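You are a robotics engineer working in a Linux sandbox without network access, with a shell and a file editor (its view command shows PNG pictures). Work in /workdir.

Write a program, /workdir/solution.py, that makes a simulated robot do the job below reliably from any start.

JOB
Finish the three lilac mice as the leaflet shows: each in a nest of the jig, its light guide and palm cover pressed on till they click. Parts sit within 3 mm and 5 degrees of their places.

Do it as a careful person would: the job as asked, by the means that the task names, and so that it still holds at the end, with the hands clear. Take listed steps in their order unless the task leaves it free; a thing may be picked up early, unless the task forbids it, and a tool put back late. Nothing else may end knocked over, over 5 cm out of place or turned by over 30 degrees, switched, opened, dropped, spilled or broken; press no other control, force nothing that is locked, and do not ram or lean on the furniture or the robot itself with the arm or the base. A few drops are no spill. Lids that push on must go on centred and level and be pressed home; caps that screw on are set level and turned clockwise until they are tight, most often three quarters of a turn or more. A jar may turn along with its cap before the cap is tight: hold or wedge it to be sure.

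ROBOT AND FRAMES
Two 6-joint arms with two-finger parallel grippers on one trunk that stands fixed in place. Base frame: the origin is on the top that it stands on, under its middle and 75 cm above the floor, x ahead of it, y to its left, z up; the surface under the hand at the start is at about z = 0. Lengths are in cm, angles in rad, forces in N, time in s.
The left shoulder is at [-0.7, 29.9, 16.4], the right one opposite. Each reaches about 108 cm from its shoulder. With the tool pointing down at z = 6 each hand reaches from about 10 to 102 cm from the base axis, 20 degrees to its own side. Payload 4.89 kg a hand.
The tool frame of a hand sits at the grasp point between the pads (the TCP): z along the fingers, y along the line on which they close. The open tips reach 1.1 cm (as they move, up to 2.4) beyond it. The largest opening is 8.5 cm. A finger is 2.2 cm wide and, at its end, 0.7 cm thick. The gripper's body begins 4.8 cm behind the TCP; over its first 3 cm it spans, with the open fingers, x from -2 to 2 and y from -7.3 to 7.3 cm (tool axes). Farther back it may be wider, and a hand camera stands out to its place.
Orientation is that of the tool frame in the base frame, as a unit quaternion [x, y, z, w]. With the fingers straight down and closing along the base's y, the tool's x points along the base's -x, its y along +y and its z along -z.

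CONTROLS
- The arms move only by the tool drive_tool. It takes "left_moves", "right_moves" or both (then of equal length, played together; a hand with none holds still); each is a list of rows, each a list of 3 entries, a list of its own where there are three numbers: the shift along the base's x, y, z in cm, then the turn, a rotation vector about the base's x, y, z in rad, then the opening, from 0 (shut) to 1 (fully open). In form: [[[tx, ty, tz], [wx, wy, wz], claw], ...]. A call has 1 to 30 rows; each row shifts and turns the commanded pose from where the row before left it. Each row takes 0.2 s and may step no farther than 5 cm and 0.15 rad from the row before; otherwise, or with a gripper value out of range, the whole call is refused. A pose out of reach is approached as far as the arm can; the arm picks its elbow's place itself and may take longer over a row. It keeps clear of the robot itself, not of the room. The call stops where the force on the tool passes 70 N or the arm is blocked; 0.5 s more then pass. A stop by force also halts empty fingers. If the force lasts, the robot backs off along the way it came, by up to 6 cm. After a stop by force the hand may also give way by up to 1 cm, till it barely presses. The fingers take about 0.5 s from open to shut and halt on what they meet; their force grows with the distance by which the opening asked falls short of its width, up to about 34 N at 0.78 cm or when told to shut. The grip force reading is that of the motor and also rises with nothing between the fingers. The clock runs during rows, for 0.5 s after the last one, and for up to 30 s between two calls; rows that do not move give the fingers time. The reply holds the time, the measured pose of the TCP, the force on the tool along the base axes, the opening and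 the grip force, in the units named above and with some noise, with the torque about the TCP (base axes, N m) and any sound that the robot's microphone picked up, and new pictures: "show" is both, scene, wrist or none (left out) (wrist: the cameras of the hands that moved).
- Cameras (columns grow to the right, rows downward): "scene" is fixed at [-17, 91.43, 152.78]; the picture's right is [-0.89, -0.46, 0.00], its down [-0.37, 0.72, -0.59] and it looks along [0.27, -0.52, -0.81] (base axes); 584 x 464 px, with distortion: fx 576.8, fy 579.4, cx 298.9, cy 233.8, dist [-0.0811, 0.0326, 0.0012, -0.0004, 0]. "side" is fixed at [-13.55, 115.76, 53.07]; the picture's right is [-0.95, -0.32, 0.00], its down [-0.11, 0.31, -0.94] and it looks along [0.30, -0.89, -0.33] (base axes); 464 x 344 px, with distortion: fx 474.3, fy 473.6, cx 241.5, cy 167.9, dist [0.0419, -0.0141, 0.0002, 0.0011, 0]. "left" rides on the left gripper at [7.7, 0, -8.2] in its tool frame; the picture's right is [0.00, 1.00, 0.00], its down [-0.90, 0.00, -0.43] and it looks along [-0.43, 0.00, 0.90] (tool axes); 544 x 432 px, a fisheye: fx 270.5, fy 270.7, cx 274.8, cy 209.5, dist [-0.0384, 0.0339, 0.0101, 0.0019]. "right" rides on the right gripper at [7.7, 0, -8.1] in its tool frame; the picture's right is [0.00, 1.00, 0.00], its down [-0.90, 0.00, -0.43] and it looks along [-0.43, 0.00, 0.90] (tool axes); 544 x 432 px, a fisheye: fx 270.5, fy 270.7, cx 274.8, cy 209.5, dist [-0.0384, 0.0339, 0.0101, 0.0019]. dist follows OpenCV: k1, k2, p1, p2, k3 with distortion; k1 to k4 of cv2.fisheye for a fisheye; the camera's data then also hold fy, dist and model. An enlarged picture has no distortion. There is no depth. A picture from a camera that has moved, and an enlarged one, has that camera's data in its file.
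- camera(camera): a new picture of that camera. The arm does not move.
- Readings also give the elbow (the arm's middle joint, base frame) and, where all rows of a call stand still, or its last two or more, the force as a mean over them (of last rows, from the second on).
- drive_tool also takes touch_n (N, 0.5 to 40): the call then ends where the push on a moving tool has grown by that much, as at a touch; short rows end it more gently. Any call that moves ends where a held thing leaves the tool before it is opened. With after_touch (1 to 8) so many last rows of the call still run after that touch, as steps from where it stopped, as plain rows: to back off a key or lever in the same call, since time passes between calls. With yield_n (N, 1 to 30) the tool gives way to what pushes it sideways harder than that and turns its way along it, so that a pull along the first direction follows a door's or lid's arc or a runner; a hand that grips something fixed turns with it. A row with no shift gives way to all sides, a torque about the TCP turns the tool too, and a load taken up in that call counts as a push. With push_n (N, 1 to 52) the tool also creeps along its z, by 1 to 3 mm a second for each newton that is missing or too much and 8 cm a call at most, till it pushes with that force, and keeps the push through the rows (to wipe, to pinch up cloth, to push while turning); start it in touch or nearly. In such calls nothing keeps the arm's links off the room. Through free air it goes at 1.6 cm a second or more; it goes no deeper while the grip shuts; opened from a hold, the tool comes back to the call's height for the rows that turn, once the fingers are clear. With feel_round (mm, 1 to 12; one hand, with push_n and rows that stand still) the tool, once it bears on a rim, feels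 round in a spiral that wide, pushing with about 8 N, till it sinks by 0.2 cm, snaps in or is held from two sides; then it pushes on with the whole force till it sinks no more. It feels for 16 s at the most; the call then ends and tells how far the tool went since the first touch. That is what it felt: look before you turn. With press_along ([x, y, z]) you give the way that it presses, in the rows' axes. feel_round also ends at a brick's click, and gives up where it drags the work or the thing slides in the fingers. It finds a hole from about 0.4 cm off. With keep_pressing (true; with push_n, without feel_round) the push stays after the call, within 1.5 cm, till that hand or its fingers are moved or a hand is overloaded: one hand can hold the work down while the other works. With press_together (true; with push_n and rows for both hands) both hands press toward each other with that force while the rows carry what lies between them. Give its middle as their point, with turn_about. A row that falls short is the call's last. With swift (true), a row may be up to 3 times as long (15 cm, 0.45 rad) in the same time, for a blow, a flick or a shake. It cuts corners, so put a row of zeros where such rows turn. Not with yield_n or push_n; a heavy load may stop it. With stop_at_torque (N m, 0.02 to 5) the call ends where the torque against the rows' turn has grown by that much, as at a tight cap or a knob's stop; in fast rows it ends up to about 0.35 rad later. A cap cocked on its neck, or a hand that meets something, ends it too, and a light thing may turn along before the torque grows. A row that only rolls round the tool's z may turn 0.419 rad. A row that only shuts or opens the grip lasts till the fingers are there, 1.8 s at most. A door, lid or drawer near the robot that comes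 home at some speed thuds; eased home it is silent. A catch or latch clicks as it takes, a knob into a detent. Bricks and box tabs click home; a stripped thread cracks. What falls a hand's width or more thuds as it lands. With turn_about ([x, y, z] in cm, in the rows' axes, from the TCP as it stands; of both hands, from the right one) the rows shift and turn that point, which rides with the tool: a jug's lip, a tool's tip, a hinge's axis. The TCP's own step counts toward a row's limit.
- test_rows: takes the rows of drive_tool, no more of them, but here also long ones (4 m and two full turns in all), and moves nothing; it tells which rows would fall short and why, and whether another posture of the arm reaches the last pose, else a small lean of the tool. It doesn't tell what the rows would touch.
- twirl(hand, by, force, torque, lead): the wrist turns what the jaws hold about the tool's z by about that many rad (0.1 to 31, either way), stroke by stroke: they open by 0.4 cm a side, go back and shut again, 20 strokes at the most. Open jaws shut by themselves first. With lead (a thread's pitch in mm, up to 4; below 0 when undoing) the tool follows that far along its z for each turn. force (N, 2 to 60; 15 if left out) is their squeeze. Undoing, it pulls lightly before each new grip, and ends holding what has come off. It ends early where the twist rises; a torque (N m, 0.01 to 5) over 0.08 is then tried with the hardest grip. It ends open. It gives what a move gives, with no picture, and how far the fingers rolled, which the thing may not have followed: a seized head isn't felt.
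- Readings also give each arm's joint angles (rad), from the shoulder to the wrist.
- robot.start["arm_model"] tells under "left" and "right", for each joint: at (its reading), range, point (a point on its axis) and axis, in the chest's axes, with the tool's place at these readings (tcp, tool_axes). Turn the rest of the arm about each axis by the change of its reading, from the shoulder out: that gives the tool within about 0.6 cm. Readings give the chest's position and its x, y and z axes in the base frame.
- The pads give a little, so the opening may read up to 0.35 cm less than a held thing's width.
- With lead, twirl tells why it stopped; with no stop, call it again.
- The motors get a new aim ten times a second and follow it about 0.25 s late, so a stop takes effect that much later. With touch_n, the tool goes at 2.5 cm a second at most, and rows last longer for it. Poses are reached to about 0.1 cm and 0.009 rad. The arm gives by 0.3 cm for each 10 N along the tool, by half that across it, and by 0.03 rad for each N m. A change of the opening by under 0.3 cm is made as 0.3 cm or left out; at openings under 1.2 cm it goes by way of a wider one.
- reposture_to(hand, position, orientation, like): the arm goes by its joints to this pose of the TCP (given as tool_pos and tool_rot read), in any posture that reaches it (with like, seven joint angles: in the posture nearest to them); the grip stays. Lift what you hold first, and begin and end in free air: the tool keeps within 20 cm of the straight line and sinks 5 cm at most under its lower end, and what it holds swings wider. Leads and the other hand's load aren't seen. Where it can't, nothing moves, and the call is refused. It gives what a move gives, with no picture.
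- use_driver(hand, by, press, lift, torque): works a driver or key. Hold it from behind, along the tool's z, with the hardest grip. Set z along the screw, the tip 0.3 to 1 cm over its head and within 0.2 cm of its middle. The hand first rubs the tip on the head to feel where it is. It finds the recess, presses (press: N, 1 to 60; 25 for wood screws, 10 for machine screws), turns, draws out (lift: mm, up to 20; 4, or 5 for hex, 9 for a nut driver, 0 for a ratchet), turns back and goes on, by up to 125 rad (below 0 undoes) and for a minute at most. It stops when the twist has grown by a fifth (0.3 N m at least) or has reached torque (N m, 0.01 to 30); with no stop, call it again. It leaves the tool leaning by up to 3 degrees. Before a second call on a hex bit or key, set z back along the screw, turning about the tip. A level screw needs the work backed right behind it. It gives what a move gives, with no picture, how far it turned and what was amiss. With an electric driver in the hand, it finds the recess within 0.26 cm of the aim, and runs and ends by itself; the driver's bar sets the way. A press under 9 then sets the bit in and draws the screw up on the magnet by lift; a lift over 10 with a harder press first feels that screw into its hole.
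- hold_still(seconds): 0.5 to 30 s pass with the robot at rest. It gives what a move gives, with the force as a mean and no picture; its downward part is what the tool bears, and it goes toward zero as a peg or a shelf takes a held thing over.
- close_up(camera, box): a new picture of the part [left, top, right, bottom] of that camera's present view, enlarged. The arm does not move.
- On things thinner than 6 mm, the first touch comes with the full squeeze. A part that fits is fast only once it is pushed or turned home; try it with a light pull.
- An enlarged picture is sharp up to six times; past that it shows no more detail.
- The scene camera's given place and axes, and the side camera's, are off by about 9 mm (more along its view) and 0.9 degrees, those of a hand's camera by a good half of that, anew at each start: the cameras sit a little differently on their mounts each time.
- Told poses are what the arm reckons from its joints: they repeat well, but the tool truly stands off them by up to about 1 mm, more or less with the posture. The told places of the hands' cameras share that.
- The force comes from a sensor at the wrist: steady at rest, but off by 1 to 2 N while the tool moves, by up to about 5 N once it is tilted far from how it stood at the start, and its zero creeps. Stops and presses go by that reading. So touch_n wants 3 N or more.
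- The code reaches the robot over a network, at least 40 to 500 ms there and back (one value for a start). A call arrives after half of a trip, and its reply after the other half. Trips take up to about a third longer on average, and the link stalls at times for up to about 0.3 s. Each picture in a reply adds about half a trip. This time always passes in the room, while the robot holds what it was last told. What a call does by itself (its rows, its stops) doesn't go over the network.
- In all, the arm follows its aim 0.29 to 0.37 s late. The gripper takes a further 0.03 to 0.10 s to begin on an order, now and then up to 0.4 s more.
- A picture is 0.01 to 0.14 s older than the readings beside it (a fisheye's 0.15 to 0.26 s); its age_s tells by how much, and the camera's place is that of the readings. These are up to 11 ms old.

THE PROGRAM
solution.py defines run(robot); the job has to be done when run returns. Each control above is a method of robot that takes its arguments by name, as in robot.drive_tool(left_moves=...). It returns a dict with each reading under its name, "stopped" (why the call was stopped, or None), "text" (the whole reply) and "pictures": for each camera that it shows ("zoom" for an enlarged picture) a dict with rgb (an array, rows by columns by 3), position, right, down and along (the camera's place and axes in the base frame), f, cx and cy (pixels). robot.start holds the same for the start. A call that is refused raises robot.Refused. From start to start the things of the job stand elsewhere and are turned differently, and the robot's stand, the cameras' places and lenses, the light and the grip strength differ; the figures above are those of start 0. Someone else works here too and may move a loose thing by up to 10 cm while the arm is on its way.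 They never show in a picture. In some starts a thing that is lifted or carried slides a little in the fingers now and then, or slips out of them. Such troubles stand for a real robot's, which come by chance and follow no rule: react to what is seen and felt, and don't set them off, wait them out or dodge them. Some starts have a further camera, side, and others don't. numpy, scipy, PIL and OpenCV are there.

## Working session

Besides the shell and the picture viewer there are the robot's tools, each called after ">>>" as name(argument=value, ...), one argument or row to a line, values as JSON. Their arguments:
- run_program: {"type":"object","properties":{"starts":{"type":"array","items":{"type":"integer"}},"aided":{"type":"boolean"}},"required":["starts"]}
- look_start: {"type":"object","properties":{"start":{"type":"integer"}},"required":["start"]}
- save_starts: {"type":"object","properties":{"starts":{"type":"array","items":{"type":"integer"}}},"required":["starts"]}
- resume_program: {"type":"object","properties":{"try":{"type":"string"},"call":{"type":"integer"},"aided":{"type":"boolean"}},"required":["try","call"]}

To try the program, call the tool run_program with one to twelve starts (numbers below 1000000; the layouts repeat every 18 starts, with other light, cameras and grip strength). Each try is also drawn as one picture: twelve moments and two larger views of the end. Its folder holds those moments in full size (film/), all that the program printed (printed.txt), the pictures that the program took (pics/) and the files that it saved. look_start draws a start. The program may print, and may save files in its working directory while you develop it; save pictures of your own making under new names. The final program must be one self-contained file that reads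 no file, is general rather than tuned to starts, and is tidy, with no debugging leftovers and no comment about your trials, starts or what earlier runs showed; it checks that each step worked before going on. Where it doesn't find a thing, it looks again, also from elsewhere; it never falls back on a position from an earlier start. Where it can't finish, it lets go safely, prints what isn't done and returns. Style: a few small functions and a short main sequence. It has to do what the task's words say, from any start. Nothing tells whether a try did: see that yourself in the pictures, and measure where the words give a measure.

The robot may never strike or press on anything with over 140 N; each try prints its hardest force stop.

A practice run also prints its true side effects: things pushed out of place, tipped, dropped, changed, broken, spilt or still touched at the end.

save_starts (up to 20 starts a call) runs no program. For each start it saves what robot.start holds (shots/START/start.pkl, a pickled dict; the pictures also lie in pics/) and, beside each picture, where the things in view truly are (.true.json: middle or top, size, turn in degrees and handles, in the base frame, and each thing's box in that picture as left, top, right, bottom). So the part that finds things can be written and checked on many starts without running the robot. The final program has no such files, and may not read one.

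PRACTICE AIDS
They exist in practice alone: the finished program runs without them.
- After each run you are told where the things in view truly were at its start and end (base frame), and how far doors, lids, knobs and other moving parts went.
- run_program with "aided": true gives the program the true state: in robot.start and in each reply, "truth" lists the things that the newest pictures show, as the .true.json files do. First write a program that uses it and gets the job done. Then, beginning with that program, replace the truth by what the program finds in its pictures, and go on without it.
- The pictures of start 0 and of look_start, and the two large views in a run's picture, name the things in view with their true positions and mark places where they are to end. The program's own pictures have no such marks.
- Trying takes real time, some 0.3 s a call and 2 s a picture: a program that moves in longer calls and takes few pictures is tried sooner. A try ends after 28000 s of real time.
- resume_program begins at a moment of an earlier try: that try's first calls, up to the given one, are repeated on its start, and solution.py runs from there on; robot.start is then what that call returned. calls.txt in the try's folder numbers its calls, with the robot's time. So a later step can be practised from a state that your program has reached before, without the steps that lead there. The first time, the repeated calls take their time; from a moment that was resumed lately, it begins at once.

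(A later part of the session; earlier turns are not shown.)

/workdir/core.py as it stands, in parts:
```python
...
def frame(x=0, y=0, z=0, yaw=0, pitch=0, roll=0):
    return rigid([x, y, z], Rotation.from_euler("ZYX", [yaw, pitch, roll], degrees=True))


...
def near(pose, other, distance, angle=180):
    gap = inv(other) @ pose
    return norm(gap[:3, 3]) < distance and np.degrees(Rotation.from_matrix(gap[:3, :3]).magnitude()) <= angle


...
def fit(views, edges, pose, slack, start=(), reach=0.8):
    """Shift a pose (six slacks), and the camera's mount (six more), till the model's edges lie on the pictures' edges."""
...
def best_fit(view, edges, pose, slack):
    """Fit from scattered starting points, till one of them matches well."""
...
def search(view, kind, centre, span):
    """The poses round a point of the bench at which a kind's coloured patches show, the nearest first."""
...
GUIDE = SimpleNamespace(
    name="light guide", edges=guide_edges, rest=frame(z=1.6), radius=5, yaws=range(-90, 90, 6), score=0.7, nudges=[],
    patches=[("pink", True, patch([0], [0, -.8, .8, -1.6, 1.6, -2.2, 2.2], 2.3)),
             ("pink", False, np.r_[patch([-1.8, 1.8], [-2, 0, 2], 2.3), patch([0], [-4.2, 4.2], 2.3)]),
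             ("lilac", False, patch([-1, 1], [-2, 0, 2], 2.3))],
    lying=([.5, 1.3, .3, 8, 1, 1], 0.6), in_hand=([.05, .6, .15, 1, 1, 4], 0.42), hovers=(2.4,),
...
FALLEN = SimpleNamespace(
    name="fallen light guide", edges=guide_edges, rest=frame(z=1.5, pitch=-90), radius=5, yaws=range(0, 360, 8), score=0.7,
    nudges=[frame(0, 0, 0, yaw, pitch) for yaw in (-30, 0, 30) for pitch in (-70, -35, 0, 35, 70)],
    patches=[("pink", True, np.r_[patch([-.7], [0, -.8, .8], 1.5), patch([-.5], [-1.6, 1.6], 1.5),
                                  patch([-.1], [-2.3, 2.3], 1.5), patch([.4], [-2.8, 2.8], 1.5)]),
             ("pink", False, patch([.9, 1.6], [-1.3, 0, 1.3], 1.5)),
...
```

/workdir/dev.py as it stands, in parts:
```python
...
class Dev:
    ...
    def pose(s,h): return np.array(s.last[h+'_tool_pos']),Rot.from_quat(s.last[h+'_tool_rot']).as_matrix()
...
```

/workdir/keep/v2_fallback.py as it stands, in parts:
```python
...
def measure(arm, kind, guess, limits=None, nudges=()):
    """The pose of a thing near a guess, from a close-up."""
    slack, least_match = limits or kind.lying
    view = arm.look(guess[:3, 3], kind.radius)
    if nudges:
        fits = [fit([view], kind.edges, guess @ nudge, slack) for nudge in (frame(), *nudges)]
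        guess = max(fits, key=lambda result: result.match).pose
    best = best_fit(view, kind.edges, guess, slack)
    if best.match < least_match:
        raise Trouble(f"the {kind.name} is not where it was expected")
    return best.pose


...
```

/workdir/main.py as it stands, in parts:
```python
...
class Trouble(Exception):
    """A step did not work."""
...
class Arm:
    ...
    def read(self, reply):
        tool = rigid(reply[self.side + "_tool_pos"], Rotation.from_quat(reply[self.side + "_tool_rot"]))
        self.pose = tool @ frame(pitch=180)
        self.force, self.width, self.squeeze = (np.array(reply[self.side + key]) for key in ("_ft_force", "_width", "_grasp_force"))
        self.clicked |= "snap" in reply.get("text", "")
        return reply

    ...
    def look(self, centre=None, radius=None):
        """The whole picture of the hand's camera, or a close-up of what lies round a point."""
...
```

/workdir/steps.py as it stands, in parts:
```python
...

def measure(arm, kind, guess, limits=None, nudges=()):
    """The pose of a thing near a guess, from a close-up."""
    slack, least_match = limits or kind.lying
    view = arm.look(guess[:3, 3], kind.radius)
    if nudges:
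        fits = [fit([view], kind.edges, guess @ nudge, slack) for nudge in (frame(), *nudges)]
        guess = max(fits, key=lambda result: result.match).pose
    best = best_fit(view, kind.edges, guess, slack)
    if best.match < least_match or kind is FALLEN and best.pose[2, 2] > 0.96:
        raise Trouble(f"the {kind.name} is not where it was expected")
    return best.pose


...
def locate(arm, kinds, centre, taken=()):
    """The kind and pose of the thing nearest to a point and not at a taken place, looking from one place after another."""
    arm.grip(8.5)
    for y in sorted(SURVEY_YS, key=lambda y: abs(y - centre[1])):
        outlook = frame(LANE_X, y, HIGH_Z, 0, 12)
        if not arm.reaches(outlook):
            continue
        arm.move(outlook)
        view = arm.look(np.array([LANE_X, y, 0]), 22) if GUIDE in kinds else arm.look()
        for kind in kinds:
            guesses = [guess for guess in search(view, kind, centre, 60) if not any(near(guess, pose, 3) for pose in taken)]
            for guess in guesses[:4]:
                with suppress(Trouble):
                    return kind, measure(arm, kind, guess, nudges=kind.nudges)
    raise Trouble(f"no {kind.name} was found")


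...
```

```bash
cd /workdir && cat devrun.py exp2.py spy.py lg.sh sh2.py; cat solution.py; ls runs | tail -20
```

```text
"""dev wrapper: logs every measurement against the truth"""
import numpy as np, traceback, pickle, time
import main
from spy import Spy
np.set_printoptions(suppress=True,linewidth=200,precision=2)
KEY={'fallen light guide':'guide','mouse':'lilac mouse','light guide':'guide','palm cover':'cover'}
def wrap(robot):
    R=Spy(robot); st={}
    look0,fit0,meas0,cal0=main.Arm.look,main.best_fit,main.measure,main.calibrate
    def look(a,*x,**k):
        v=look0(a,*x,**k); R.pics[-1].update(pose=v.pose.copy(),balance=a.balance,hand=a.pose.copy()); return v
    def fit(*a,**k):
        st['f']=fit0(*a,**k); return st['f']
    def cal(arm,jig):
        cal0(arm,jig); R.note('CAL',arm.side,main.numbers(jig),main.numbers(arm.jig),arm.balance)
    def measure(arm,kind,guess,*a,**k):
        p=None
        try:
            p=meas0(arm,kind,guess,*a,**k); return p
        finally:
            b=st['f']; n=main.numbers(b.pose)
            R.pics[-1].update(kind=kind.name,guess=guess,fit=b.pose,match=b.match,tag=traceback.extract_stack()[-2].name)
            s=f"M {R.pics[-1]['tag']} {arm.side[0]} {kind.name[-5:]} #{len(R.pics)-1} m={b.match:.2f} {'' if p is not None else 'NONE'} at {n[:4]} d {main.numbers(np.linalg.inv(guess)@b.pose)}"
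            T=[t for t in (R.truth or []) if KEY.get(kind.name,'?') in t['name'] and 'size' in t]
            if T:
                c=main.place(b.pose,[0,0,1.9 if kind.name=='mouse' else 0]); t=min(T,key=lambda t:np.linalg.norm(c-t['centre']))
                s+=f" err {c-t['centre']} {(n[3]-t['yaw']-90+180)%360-180:.1f} tilt {t['tilt']}"
            R.note(s)
    def pr(*a): R.note('PRINT',*a); print(R.n,*a)
    main.Arm.look,main.best_fit,main.measure,main.calibrate,main.print=look,fit,measure,cal,pr
    return R
def run(robot,f=None):
    R=wrap(robot); t=time.time()
    try: (f or main.run)(R)
    except Exception: s=traceback.format_exc(); R.note(s); print(s[-120:])
    finally: R.dump(); print('calls',R.n,'pics',len(R.pics),'t',R.last['time'],'real',round(time.time()-t))

def save(R,b,name=None):
    rs=b.arm.robot; b.arm.robot=b.spare.robot=None
    pickle.dump(b,open(name or f'bench{R.n}.pkl','wb')); b.arm.robot=b.spare.robot=rs; R.note('SAVED')
def restore(R,path):
    b=pickle.load(open(path,'rb'))
    for a in (b.arm,b.spare): a.robot=R; a.read(R.start)
    return b
import devrun, main as M, numpy as np
from main import *
def f(R):
    b=devrun.restore(R,'/workdir/runs/029_start0/bench10.pkl'); a=b.arm
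    k,pose=locate(b.arm,[FALLEN],np.array([20,-8]))
    held=rescue(b,pose); devrun.save(R,b); assemble(b,GUIDE,held,0)
def run(robot): devrun.run(robot,f)
import pickle,time,numpy as np
class Spy:
    """records pictures and short notes of every call"""
    def __init__(s,r): s._r=r; s.start=r.start; s.Refused=r.Refused; s.pics=[]; s.n=0; s.truth=r.start.get('truth'); s.f=open('spy.txt','w'); s.tag=''; s.last=r.start
    def note(s,*a): print(s.n,*a,file=s.f,flush=True)
    def __getattr__(s,name):
        def call(**k):
            s.n+=1; r=getattr(s._r,name)(**k)
            if name=='test_rows': s.note('  test',r['text'][:150].replace('\n',' ')); return r
            if 'left_tool_pos' in r: s.last=r
            if r.get('truth'): s.truth=r['truth']
            for c,p in (r.get('pictures') or {}).items(): s.pics.append(dict(n=s.n,h=k.get('camera',c),pic=p,truth=r.get('truth'),tag=s.tag,reply={a:b for a,b in s.last.items() if a not in('pictures','text','truth','arm_model')}))
            if name=='drive_tool':
                h='left' if 'left_moves' in k else 'right'
                extra=' '.join(l for l in r['text'].split('\n') if not l.startswith(('left_','right_','chest','time','left joints','right joints','truth')))
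                s.note('  ',h[0],len(k[h+'_moves']),{a:b for a,b in k.items() if 'moves' not in a} or '','t',r['time'],'p',r[h+'_tool_pos'],'F',r[h+'_ft_force'],'w',r[h+'_width'],'g',r[h+'_grasp_force'],extra[:160])
            return r
        return call
    def dump(s): pickle.dump(s.pics,open('log.pkl','wb'))
#!/bin/bash
# lg.sh RUN from to
awk -v a=$2 -v b=$3 '$1>=a && $1<=b' runs/$1*/spy.txt | grep -v "test every" | sed 's/  */ /g; s/\[ /[/g; s/ \]/]/g; s/stopped in row/STOP/; s/the force on the tool changed by as much.*/touch/; s/(right hand)://; s/(left hand)://' | sed "s,stops so far: [0-9]*\, the hardest at [0-9]* N,," | cut -c1-${4:-150}
"""python3 sh2.py cols scale run:idx,idx ..."""
from show import *
ims,lab=[],[]
for a in sys.argv[3:]:
    r,I=a.split(':'); L=load(r.replace('s','_start')+'/../'+'' if False else r.replace('s','_start')) if False else pickle.load(open(f"/workdir/runs/{r.replace('s','_start')}/log.pkl",'rb'))
    for i in map(int,I.split(',')): ims.append(draw(L[i])); lab.append(f"{r[3:]} {i} {L[i].get('tag','')} {L[i].get('match',0):.2f}")
mont(ims,'v/a.png',int(sys.argv[1]),float(sys.argv[2]),lab)
import sys; sys.path.insert(0,'/workdir'); from exp2 import run
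025_start1
025_start11
025_start14
025_start15
025_start16
025_start4
025_start8
025_start9
026_start108
026_start110
026_start113
026_start114
026_start115
026_start143
027_start0
027_start1
028_start0
029_start0
030_start0
031_start0
```

```bash
cd /workdir && ls runs/031_start0 runs/031_start0/film | head -50; ./lg.sh 031_start0 0 200 170
```

```text
runs/031_start0:
bench38.pkl
calls.txt
film
film.png
log.pkl
pics
printed.txt
solution.py
spy.txt

runs/031_start0/film:
00_314s.png
01_335s.png
02_335s.png
03_354s.png
04_373s.png
05_394s.png
06_394s.png
07_417s.png
08_441s.png
09_464s.png
10_464s.png
11_478s.png
1 l 4 t 318.5 p [22.8, -8.59, 19.94] F [0.5, -0.1, -0.8] w 8.5 g 0.0 
3 l 26 t 325.0 p [31.99, -8.06, 37.97] F [0.5, 0.2, -0.4] w 8.5 g 0.0 
5 M locate l guide #1 m=0.93 at [22.96 -8.56 1.77 -60.69] d [0.27 -0.13 -0.08 -17.02 2.95 -0.6] err [0.16 -0.06 1.57] -79.7 tilt 90
7 l 4 t 329.9 p [31.99, -8.06, 37.97] F [0.7, 0.2, -0.2] w 2.17 g 0.1 
8 l 21 t 335.1 p [22.27, -6.38, 11.25] F [1.0, -0.1, 0.0] w 2.17 g 0.2 
9 M take_hold l guide #2 m=0.96 at [22.73 -8.57 0.5 99.98] d [-1.24 -0.31 0.15 20.45 -2.41 -1.36] err [-0.07 -0.07 0.3] 81.0 tilt 90
10 l 5 t 337.7 p [21.92, -6.28, 6.13] F [0.6, 0.0, 0.2] w 2.17 g 0.1 
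11 l 17 {'touch_n': 6} t 341.6 p [21.96, -6.3, 2.45] F [0.0, 0.0, 0.5] w 2.17 g 0.4 STOP 15  touch
12 M take_hold l guide #3 m=0.97 at [22.69 -8.57 0.45 119.24] d [-0.05 0.01 0.04 -0.38 -1.09 -1.02] err [-0.11 -0.07 0.25] 100.2 tilt 90
13 l 4 t 344.1 p [21.95, -6.3, 2.47] F [0.4, 0.6, 0.8] w 1.01 g 34.0 
14 l 6 t 346.4 p [21.92, -6.29, 10.48] F [0.4, 0.0, -0.9] w 1.01 g 33.4 
15 M check_hold l guide #4 m=0.88 at [22.71 -8.52 8.27 164.91] d [-0.01 0.03 -0.04 0.53 -0.32 0.04] err [0.01 -0.02 0.07] 144.9 tilt 90
16 l 30 t 353.9 p [27.72, 1.5, 18.46] F [2.1, 0.3, 1.7] w 1.01 g 33.9 
17 M check_hold l guide #5 m=0.96 at [30.06 -0.07 16.86 90.28] d [-0.01 0.01 0. 0.36 -0.38 0.08] err [0.06 0.03 0.06] 0.3 tilt 45
18 r 27 t 361.0 p [46.05, -42.01, 37.99] F [-0.3, 0.3, 0.2] w 8.5 g 0.0 
19 r 4 t 363.2 p [46.05, -42.02, 37.99] F [-0.4, 0.1, 0.1] w 2.2 g 0.2 
20 r 22 t 368.6 p [30.03, -7.28, 24.02] F [1.5, 1.2, 1.1] w 2.2 g 0.1 
21 M take_hold r guide #6 m=0.62 at [30.08 -0.08 16.87 89.32] d [0. -0.02 0.02 -0.68 0.33 0.] err [-0.02 0.02 0.07] -0.7 tilt 45
22 r 4 t 372.7 p [30.03, -7.28, 24.02] F [1.5, 1.0, 0.6] w 0.0 g 27.2 
23 r 5 t 374.6 p [30.03, -3.28, 20.1] F [1.5, 1.7, 1.1] w 0.0 g 27.3 
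24 r 19 {'touch_n': 3} t 378.4 p [30.1, -2.51, 19.3] F [1.5, 1.0, 1.7] w 0.0 g 23.8 STOP 14  touch
25 r 4 t 380.2 p [30.07, -3.24, 20.04] F [1.0, 1.4, 0.7] w 0.0 g 27.3 
26 r 4 t 382.2 p [30.07, -3.24, 20.04] F [1.3, 1.6, 0.7] w 2.2 g 0.0 
27 r 8 {'touch_n': 6} t 384.9 p [30.1, -2.24, 18.99] F [1.1, 1.1, 0.8] w 2.2 g 0.1 
28 M take_hold r guide #7 m=0.76 at [30.07 -0.05 16.82 89.88] d [-0.02 0.01 0.06 0.4 0.34 -0.01] err [-0.03 -0.05 0.02] -1.1 tilt 45
29 r 4 t 388.6 p [30.05, -2.14, 18.98] F [1.2, 1.1, 0.8] w 2.2 g 0.0 
30 r 4 t 390.4 p [30.08, -2.24, 18.97] F [1.2, 1.4, 0.7] w 2.2 g 0.1 
31 r 4 t 392.2 p [30.08, -2.24, 18.97] F [1.2, 1.0, 0.7] w 2.2 g 0.1 
32 r 4 t 394.2 p [30.09, -2.23, 18.99] F [1.3, 1.5, 1.0] w 0.35 g 29.7 
33 l 4 t 396.2 p [27.74, 1.56, 18.4] F [2.0, 0.0, 1.7] w 2.2 g 0.0 
34 l 5 t 398.2 p [27.81, 5.1, 21.96] F [2.0, -0.4, 1.6] w 2.2 g 0.1 
35 l 8 t 400.8 p [27.76, 5.11, 37.99] F [1.8, 0.0, 1.3] w 2.2 g 0.1 
36 l 30 t 407.9 p [32.03, 39.38, 37.98] F [0.3, -0.3, -0.5] w 2.2 g 0.0 
37 l 10 t 410.9 p [46.03, 41.93, 37.99] F [0.3, 0.0, -0.1] w 2.2 g 0.0 
38 l 27 t 417.4 p [-13.95, 76.68, 37.99] F [0.7, 0.0, -0.4] w 2.2 g 0.0 
38 SAVED
39 r 27 t 423.8 p [38.86, -9.96, 12.57] F [-0.1, 0.3, 0.2] w 0.35 g 29.8 
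40 r 10 {'touch_n': 8} t 426.8 p [38.69, -10.04, 9.37] F [0.2, 0.1, 0.6] w 0.35 g 29.0 
41 M check_hold r guide #8 m=0.62 at [38.68 -10.05 6.25 0.33] d [0. 0. 0. 0.17 -0.15 -0.2] err [0.08 -0.05 0.05] 0.3 tilt 1
42 M seated r mouse #9 m=0.84 at [37.8 -9.97 1.08 0.37] d [0.08 0.03 -0.04 0.38 -0.24 0.41] err [0.09 0.02 0.08] 0.4 tilt 0
43 r 4 t 431.8 p [39.16, -10.07, 7.79] F [-0.4, 0.3, 0.3] w 0.35 g 29.4 
44 r 4 t 433.6 p [39.13, -10.03, 7.78] F [0.1, 0.1, 0.0] w 0.35 g 29.7 
45 r 4 t 435.4 p [39.13, -10.03, 7.78] F [-0.3, 0.2, 0.4] w 0.35 g 29.8 
46 r 4 t 437.2 p [38.99, -9.98, 7.78] F [-0.1, 0.0, 0.2] w 0.35 g 29.3 
47 r 4 t 439.0 p [38.91, -10.02, 7.76] F [-0.1, 0.2, 0.2] w 0.35 g 29.2 
48 r 4 t 440.9 p [38.91, -10.02, 7.76] F [-0.1, 0.1, 0.3] w 0.35 g 29.4 
49 r 4 t 442.7 p [38.75, -9.99, 7.77] F [0.1, 0.1, 0.0] w 0.35 g 29.9 
50 r 4 t 444.5 p [38.66, -10.01, 7.77] F [-0.1, 0.3, 0.1] w 0.35 g 30.0 
51 r 4 t 446.5 p [38.61, -9.97, 7.81] F [2.7, 0.0, 0.7] w 0.35 g 29.4 
52 r 7 {'touch_n': 5} t 448.1 p [38.65, -10.0, 7.35] F [1.0, 0.9, 1.4] w 0.35 g 29.3 STOP 4  touch
53 r 4 t 450.1 p [38.65, -10.0, 7.34] F [0.2, 0.7, 0.5] w 1.01 g 0.1 
54 r 5 t 452.1 p [38.55, -10.06, 12.34] F [0.0, 0.3, -0.1] w 1.01 g 0.1 
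55 M seated r mouse #10 m=0.95 at [37.73 -9.98 1.09 0.57] d [0.02 0.02 -0.03 0.57 -0.31 0.33] err [0.12 0.01 0.09] -0.4 tilt 0
56 M seated r guide #11 m=0.97 at [38.8 -9.97 4.03 1.17] d [0.01 0.02 0.16 0.6 -0.16 -0.12] err [0.1 0.03 0.13] 0.2 tilt 0
57 r 4 t 455.3 p [38.55, -10.06, 12.33] F [-0.2, 0.2, -0.1] w 0.0 g 27.1 
58 r 4 t 457.1 p [38.99, -10.01, 10.55] F [0.0, 0.3, 0.6] w 0.0 g 27.3 
59 r 4 t 459.0 p [39.01, -10.0, 8.19] F [0.2, 0.6, 0.5] w 0.0 g 27.8 
60 r 4 t 460.8 p [39.03, -9.98, 8.1] F [0.4, 0.4, 0.5] w 0.0 g 27.3 
61 r 4 t 462.6 p [38.92, -10.02, 8.19] F [0.3, 0.4, 0.6] w 0.0 g 27.2 
62 r 4 t 464.5 p [38.93, -10.0, 7.9] F [0.3, 0.5, 0.6] w 0.0 g 26.8 
63 r 4 t 466.3 p [38.93, -10.03, 7.7] F [0.0, 0.5, 0.5] w 0.0 g 27.7 
64 r 4 t 468.1 p [38.96, -10.01, 7.51] F [-0.1, 0.4, 3.6] w 0.0 g 27.5 
65 r 4 t 469.9 p [38.99, -10.0, 7.48] F [-0.7, -0.3, 8.1] w 0.0 g 27.0 
66 r 4 t 471.8 p [38.99, -10.02, 7.44] F [-2.4, -1.0, 13.3] w 0.0 g 27.7 
67 r 4 t 473.6 p [39.02, -9.97, 7.4] F [-1.5, -0.5, 18.7] w 0.0 g 24.5 
68 r 4 t 475.4 p [39.02, -10.0, 7.32] F [-2.1, -1.0, 24.1] w 0.0 g 27.5 heard: snap
69 r 4 t 477.2 p [38.94, -10.03, 10.41] F [0.0, 0.4, 0.2] w 0.0 g 27.4 
70 M seated r mouse #12 m=0.91 at [37.72 -9.97 1.09 0.51] d [0.01 0.04 -0.03 0.52 -0.27 0.37] err [0.11 0.02 0.09] 0.5 tilt 0
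```

View /workdir/start0/pics/000_scene.png

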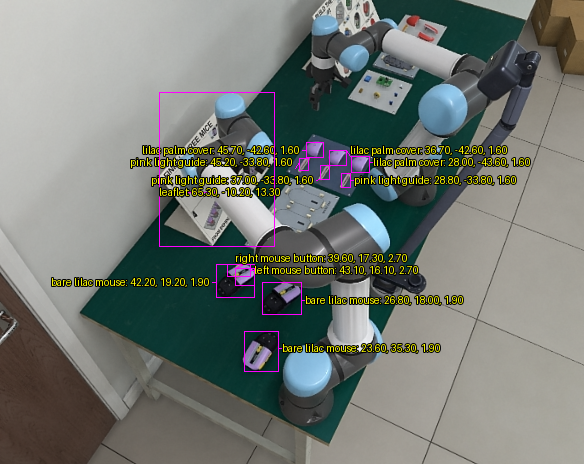

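```bash
cd /workdir && for r in 026_start108 026_start114 025_start11 025_start14 025_start9 025_start8; do echo == $r; cat runs/$r/printed.txt | head -20; done; ls runs
```

```text
== 026_start108
Trying again: the left arm did not arrive: stopped in row 7 (left hand): the held thing left the tool; the commanded pose is now the measured one.
Trying again: the left arm did not arrive: stopped in row 5 (left hand): the held thing left the tool; the commanded pose is now the measured one.
Trying again: the left arm did not arrive: stopped in row 15 (left hand): the held thing left the tool; the commanded pose is now the measured one.
Trying again: the right arm did not arrive: stopped in row 6 (right hand): the held thing left the tool; the commanded pose is now the measured one.
== 026_start114
Trying again: the left arm did not arrive: stopped in row 4 (left hand): the held thing left the tool; the commanded pose is now the measured one.
Trying again: the right arm did not arrive: stopped in row 6 (right hand): the held thing left the tool; the commanded pose is now the measured one.
Trying again: no light guide was found.
Trying again: no light guide was found.
Trying again: no light guide was found.
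Trying again: no light guide was found.
Trying again: no light guide was found.
Stopped: the light guide could not be fitted. Not done: light guide 3, palm cover 1, palm cover 2, palm cover 3
== 025_start11
96 Trying again: the left arm did not arrive: stopped in row 6 (left hand): the held thing left the tool; the commanded pose is now the measured one.
137 Trying again: the right arm did not arrive: stopped in row 6 (right hand): the held thing left the tool; the commanded pose is now the measured one.
240 Trying again: the right arm did not arrive: stopped in row 8 (right hand): the held thing left the tool; the commanded pose is now the measured one.
313 Trying again: the light guide is not where it was expected.
347 Trying again: no light guide was found.
382 Trying again: no light guide was found.
416 Trying again: no light guide was found.
451 Trying again: no light guide was found.
453 Stopped: the light guide could not be fitted. Not done: light guide 1, light guide 2, light guide 3, palm cover 1, palm cover 2, palm cover 3
calls 456 pics 142 t 993.6 real 1558
== 025_start14
185 Trying again: the light guide is not where it was expected.
213 Trying again: the light guide was not gripped.
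313 Trying again: no light guide was found.
347 Trying again: no light guide was found.
383 Trying again: no light guide was found.
417 Trying again: no light guide was found.
452 Trying again: no light guide was found.
487 Trying again: no light guide was found.
489 Stopped: the light guide could not be fitted. Not done: light guide 2, light guide 3, palm cover 1, palm cover 2, palm cover 3
calls 492 pics 153 t 863.8 real 1453
== 025_start9
125 Trying again: the left arm did not arrive: stopped in row 6 (left hand): the held thing left the tool; the commanded pose is now the measured one.
494 Trying again: the left arm did not arrive: stopped in row 21 (left hand): the held thing left the tool; the commanded pose is now the measured one.
calls 546 pics 101 t 954.0 real 1592
== 025_start8
178 Trying again: the light guide was not gripped.
calls 470 pics 101 t 887.9 real 1546
020_start0
020_start1
020_start15
020_start8
021_start10
021_start11
021_start13
021_start15
021_start17
021_start2
021_start3
021_start4
021_start5
021_start6
021_start7
021_start9
022_start10
022_start3
023_start10
023_start11
023_start12
023_start13
023_start14
023_start15
023_start16
023_start3
023_start4
023_start9
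024_start16
025_start1
025_start11
025_start14
025_start15
025_start16
025_start4
025_start8
025_start9
026_start108
026_start110
026_start113
026_start114
026_start115
026_start143
027_start0
027_start1
028_start0
029_start0
030_start0
031_start0
```

```bash
cd /workdir && cat show.py mont.py t6.py; nproc; free -g
```

```text
"""python3 show.py RUNGLOB cols scale idx..."""
import sys,glob,pickle,numpy as np,cv2
import main as M
from mont import mont
KIND={k.name:k for k in (M.JIG,M.MOUSE,M.GUIDE,M.COVER,M.FALLEN)}
def load(d):
    return pickle.load(open(glob.glob(f'/workdir/runs/{d}*/log.pkl')[0],'rb'))
def view(e):
    v=M.View(e['pic'],e['pose'],e.get('balance',1.0)); v.e=e; return v
def draw(e,pose=None,kind=None,marks=True):
    v=view(e); im=np.ascontiguousarray(np.uint8(e['pic']['rgb'])[...,::-1])
    pose=e.get('fit') if pose is None else pose
    if pose is not None and marks:
        for plane,s in (kind or KIND[e['kind']]).edges(v,pose):
            px,n=M.find_edges(v,np.eye(4),plane,M.place(pose,s),.1); q=v.project(M.place(pose,s.mean(1))); er=abs(((q-px)*n).sum(1))
            for p,ee in zip(q,er): cv2.circle(im,tuple(np.int32(np.clip(p,-999,999)*16)),24,(0,255,0) if ee<.04 else (0,0,255),-1,cv2.LINE_AA,4)
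    return im
if __name__=='__main__':
    L=load(sys.argv[1]); I=[int(i) for i in sys.argv[4:]]
    mont([draw(L[i]) for i in I],'v/a.png',int(sys.argv[2]),float(sys.argv[3]),[f"{i} {L[i].get('tag','')} {L[i].get('match',0):.2f}" for i in I])
import sys,cv2,numpy as np
def mont(files,out,cols,scale=1.0,labels=None):
    ims=[cv2.imread(f) if isinstance(f,str) else f for f in files]
    ims=[cv2.resize(i,None,fx=scale,fy=scale,interpolation=cv2.INTER_CUBIC if scale>1 else cv2.INTER_AREA) for i in ims]
    h=max(i.shape[0] for i in ims);w=max(i.shape[1] for i in ims)
    rows=(len(ims)+cols-1)//cols
    M=np.zeros((rows*h,cols*w,3),np.uint8)
    for k,i in enumerate(ims):
        M[k//cols*h:k//cols*h+i.shape[0],k%cols*w:k%cols*w+i.shape[1]]=i
        t=labels[k] if labels else (files[k][-28:] if isinstance(files[k],str) else str(k))
        cv2.putText(M,t,(k%cols*w+3,k//cols*h+14),0,0.45,(0,255,255),1)
    cv2.imwrite(out,M)
if __name__=='__main__':
    mont(sys.argv[4:],sys.argv[1],int(sys.argv[2]),float(sys.argv[3]))
from show import *
from main import *
import time
np.set_printoptions(suppress=True,precision=2,linewidth=200)
for r in ['025_start11','025_start14','023_start11','023_start16','021_start4']:
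    L=load(r); k=0
    for i,e in enumerate(L):
        if 'pose' not in e or 'kind' in e or e['pose'][2,3]<35 or 'zoom' not in str(e['pic'].keys())+'zoom' or e['pic'].get('model')=='fisheye': continue
        T=[t for t in (e['truth'] or []) if 'guide' in t['name'] and t['tilt']>20]
        if not T or k>5: continue
        k+=1; v=view(e); t0=time.time(); G=search(v,FALLEN,np.array(T[0]['centre']),60)
        print(r,i,'cam y',v.pose[1,3].round(),[(t['centre'],t['tilt']) for t in T],'n',len(G),[g[:2,3] for g in G[:3]],round(time.time()-t0,1))
2
               total        used        free      shared  buff/cache   available
Mem:               3           0           3           0           0           3
Swap:              0           0           0
```

```bash
cd /workdir && grep -l "left the tool" runs/*/spy.txt; for f in $(grep -l "left the tool" runs/*/spy.txt | grep -E "025|023|021"); do echo == $f; grep -B3 "^[0-9]*    [lr] .*left the tool" $f | grep -v "test " | sed 's/  */ /g' | cut -c1-110; done | head -70
```

```text
runs/020_start8/spy.txt
runs/021_start11/spy.txt
runs/022_start3/spy.txt
runs/023_start9/spy.txt
runs/025_start11/spy.txt
runs/025_start14/spy.txt
runs/025_start9/spy.txt
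== runs/021_start11/spy.txt
152 l 4 t 338.7 p [38.67, -19.92, 9.35] F [0.0, -0.3, -0.2] w 0.36 g 29.3 
153 M nested_mouse l mouse #36 m=0.84 at [ 37.63 -20. 0.99 0.09] d [-0.03 -0.03 -0.02 -0.02 -0.18 -0.04] err [
154 M check_hold l guide #37 m=0.45 at [ 38.65 -20.03 6.26 0.41] d [ 0.02 -0.05 -0. 0.31 0.04 -0.14] err [-0.0
155 l 4 t 342.1 p [39.04, -19.92, 7.67] F [0.5, -1.0, -0.4] w 0.0 g 25.0 stopped in row 4 (left hand): the hel
== runs/023_start9/spy.txt
122 l 4 t 232.9 p [20.68, 15.01, 2.68] F [0.0, -0.1, 0.0] w 8.52 g 0.0 
123 l 4 t 234.7 p [20.67, 15.02, 2.71] F [0.1, 0.3, -0.3] w 6.55 g 38.5 
124 l 6 t 236.6 p [20.69, 15.0, 10.51] F [0.0, -0.1, -1.2] w 6.55 g 39.0 
125 l 30 t 241.9 p [32.1, 0.14, 10.42] F [0.5, 0.6, -0.3] w 0.0 g 28.5 stopped in row 24 (left hand): the held
--
554 M check_hold l cover #120 m=0.67 at [41.33 0.05 5.31 0.25] d [-0.12 0.04 -0.6 0.15 -4.6 -0.49] err [-0.07 
555 M seated l mouse #121 m=0.57 NONE at [36.39 -0.02 0.84 0.39] d [-1.21 -0.04 -0.25 0.25 -6.39 -0.06] err [-
555 PRINT Trying again: the mouse is not where it was expected.
556 l 5 t 1040.6 p [40.39, 0.01, 10.51] F [0.9, 0.6, -0.4] w 5.76 g 0.0 stopped in row 5 (left hand): the held
== runs/025_start11/spy.txt
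93 M pick_up l mouse #24 m=1.00 at [ 32.97 24.4 -0.03 177.76] d [ 0.03 0.01 -0.01 -0.04 0.17 -0.06] err [-0.04
94 l 4 t 218.4 p [31.22, 24.46, 2.66] F [0.4, -0.4, -0.6] w 8.53 g 0.2 
95 l 4 t 220.7 p [31.22, 24.45, 2.68] F [0.8, -0.7, -0.7] w 6.55 g 33.6 
96 l 6 t 222.5 p [31.18, 24.44, 10.48] F [0.1, -0.9, -1.5] w 1.64 g 3.6 stopped in row 6 (left hand): the held
--
134 r 4 t 315.0 p [28.45, 24.76, 2.6] F [-0.7, -0.6, -0.3] w 8.53 g 0.0 
135 r 4 t 316.9 p [28.46, 24.76, 2.59] F [-0.8, -0.1, -1.0] w 8.53 g 0.2 
136 r 4 t 319.0 p [28.46, 24.74, 2.71] F [-0.9, -0.1, -1.0] w 6.59 g 33.8 
137 r 6 t 321.0 p [28.45, 24.75, 10.44] F [-0.9, 0.2, -0.9] w 3.19 g 4.0 stopped in row 6 (right hand): the he
--
237 r 4 t 540.9 p [45.07, -33.56, 4.81] F [-0.9, 0.8, -0.1] w 2.21 g 0.1 
238 r 4 t 543.0 p [45.14, -33.63, 4.82] F [-1.1, 0.0, 0.0] w 0.36 g 29.4 
239 r 5 t 545.1 p [45.13, -33.59, 10.5] F [-1.3, 0.0, -0.5] w 0.36 g 29.4 
240 r 15 t 547.8 p [31.98, -24.99, 11.8] F [-1.2, -0.2, -0.2] w 0.0 g 27.5 stopped in row 8 (right hand): the 
--
292 r 4 t 657.4 p [38.47, -19.92, 7.8] F [-0.8, -0.3, 0.0] w 0.36 g 29.9 
293 r 4 t 659.3 p [38.47, -19.92, 7.8] F [-0.9, -0.4, 0.3] w 0.36 g 29.8 
294 r 4 t 661.2 p [38.4, -19.92, 7.94] F [1.9, 0.4, 1.1] w 0.36 g 29.6 
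295 r 9 {'touch_n': 5} t 662.7 p [38.29, -19.88, 7.42] F [-0.8, 0.2, 0.3] w 0.0 g 27.7 stopped in row 4 (right
== runs/025_start14/spy.txt
178 r 4 t 331.0 p [33.64, -14.91, 7.87] F [1.2, 0.2, -0.2] w 0.35 g 38.4 
179 r 4 t 332.6 p [33.59, -14.93, 7.92] F [1.6, 0.6, 1.1] w 0.35 g 38.5 
180 r 4 t 334.1 p [33.57, -14.97, 7.96] F [3.6, 0.9, 0.8] w 0.35 g 38.3 
181 r 9 {'touch_n': 5} t 335.5 p [33.47, -14.96, 7.32] F [0.7, 0.5, 0.0] w 0.0 g 34.3 stopped in row 5 (right 
--
209 r 4 t 384.6 p [31.94, -28.61, 4.81] F [0.3, 0.6, 0.4] w 2.2 g 0.2 
210 r 4 t 386.2 p [32.04, -28.7, 4.91] F [1.1, 1.2, 0.2] w 2.2 g 0.1 
211 r 4 t 387.5 p [32.12, -28.68, 5.12] F [-0.2, 1.5, 5.6] w 0.0 g 32.6 stops so far: 1, the hardest at 70 N s
212 r 4 t 388.4 p [32.12, -28.68, 5.15] F [0.3, 1.2, 1.7] w 0.0 g 34.8 stops so far: 1, the hardest at 70 N st
== runs/025_start9/spy.txt
122 l 4 t 231.6 p [42.86, 41.46, 2.62] F [0.2, 0.6, 0.0] w 8.52 g 0.0 
123 l 4 t 233.4 p [42.86, 41.45, 2.65] F [0.2, 0.0, -0.4] w 6.55 g 38.7 
124 l 6 t 235.3 p [42.85, 41.46, 10.51] F [0.0, 0.5, -2.0] w 6.55 g 39.1 
125 l 30 t 237.4 p [31.98, 40.31, 10.5] F [0.2, 0.4, -0.4] w 0.0 g 31.6 stopped in row 6 (left hand): the held
--
491 l 4 t 852.9 p [27.84, -43.0, 2.24] F [0.1, 0.2, 0.2] w 7.51 g 0.0 
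492 l 4 t 854.6 p [27.86, -43.01, 2.32] F [0.1, 0.5, 2.6] w 6.04 g 10.7 
493 l 6 t 856.6 p [27.85, -43.02, 10.42] F [0.2, 0.0, 0.0] w 6.04 g 11.0 
494 l 23 t 861.2 p [40.44, 0.06, 9.89] F [0.1, 0.6, 0.1] w 5.69 g 0.1 stopped in row 21 (left hand): the held 
```

```bash
cd /workdir && cp steps.py keep/steps_031.py && cp core.py keep/core_031.py && python3 - <<'E'
import re
s=open('steps.py').read()
def rep(a,b,cnt=1):
    global s
    assert s.count(a)>=1,a
    s=s.replace(a,b)
rep('''    if best.match < least_match or kind is FALLEN and best.pose[2, 2] > 0.96:
''','''    if best.match < least_match:
''')
rep('''        view = arm.look(np.array([LANE_X, y, 0]), 22) if GUIDE in kinds else arm.look()
        for kind in kinds:
            guesses = [guess for guess in search(view, kind, centre, 60) if not any(near(guess, pose, 3) for pose in taken)]
            for guess in guesses[:4]:
                with suppress(Trouble):
                    return kind, measure(arm, kind, guess, nudges=kind.nudges)
    raise Trouble(f"no {kind.name} was found")
''','''        view = arm.look(np.array([LANE_X, y, 0]), 22) if GUIDE in kinds else arm.look()
        guesses = [guess @ inv(kind.rest) for kind in kinds for guess in search(view, kind, centre, 60)
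                   if not any(norm((guess - pose)[:2, 3]) < 2 for pose in taken)]
        for guess in sorted(guesses, key=lambda guess: norm(guess[:2, 3] - centre))[:4]:
            with suppress(Trouble):
                return recognise(arm, kinds, guess)
    raise Trouble(f"no {kinds[0].name} was found")
''')
rep('''def measure(arm, kind, guess, limits=None, nudges=()):
    """The pose of a thing near a guess, from a close-up."""
    slack, least_match = limits or kind.lying
    view = arm.look(guess[:3, 3], kind.radius)
    if nudges:
        fits = [fit([view], kind.edges, guess @ nudge, slack) for nudge in (frame(), *nudges)]
        guess = max(fits, key=lambda result: result.match).pose
    best = best_fit(view, kind.edges, guess, slack)
    if best.match < least_match:
        raise Trouble(f"the {kind.name} is not where it was expected")
    return best.pose
''','''def measure(arm, kind, guess, limits=None):
    """The pose of a thing near a guess, from a close-up."""
    slack, least_match = limits or kind.lying
    best = best_fit(arm.look(guess[:3, 3], kind.radius), kind.edges, guess, slack)
    if best.match < least_match:
        raise Trouble(f"the {kind.name} is not where it was expected")
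    return best.pose


def recognise(arm, kinds, spot):
    """The kind and pose of the thing on a spot of the bench; the first kind is the likeliest."""
    view, results = arm.look((spot @ kinds[0].rest)[:3, 3], kinds[0].radius), []
    for kind in kinds:
        slack, least_match = kind.lying
        fits = [fit([view], kind.edges, spot @ kind.rest @ nudge, slack) for nudge in (frame(), *kind.nudges)]
        best = best_fit(view, kind.edges, max(fits, key=lambda result: result.match).pose, slack)
        if best.match >= least_match:
            results.append((best.match + 0.15 * (kind is kinds[0]), kind, best.pose))
    if not results:
        raise Trouble(f"that is no {kinds[0].name}")
    return max(results, key=lambda result: result[0])[1:]
''')
open('steps.py','w').write(s)
E
sed -n 1,60p steps.py >/dev/null; grep -n "taken" steps.py
```

```text
39:def locate(arm, kinds, centre, taken=()):
40:    """The kind and pose of the thing nearest to a point and not at a taken place, looking from one place after another."""
49:                   if not any(norm((guess - pose)[:2, 3]) < 2 for pose in taken)]
168:    arm.taken_at, arm.clicked = arm.pose, False
196:    arm.taken_at = None
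208:    if arm.taken_at is not None and arm.squeeze > 1.5 and arm.width > 0.15:
211:            arm.move(frame(z=4) @ arm.taken_at)
212:            arm.touches(arm.taken_at, 4)
214:    arm.taken_at = None
```

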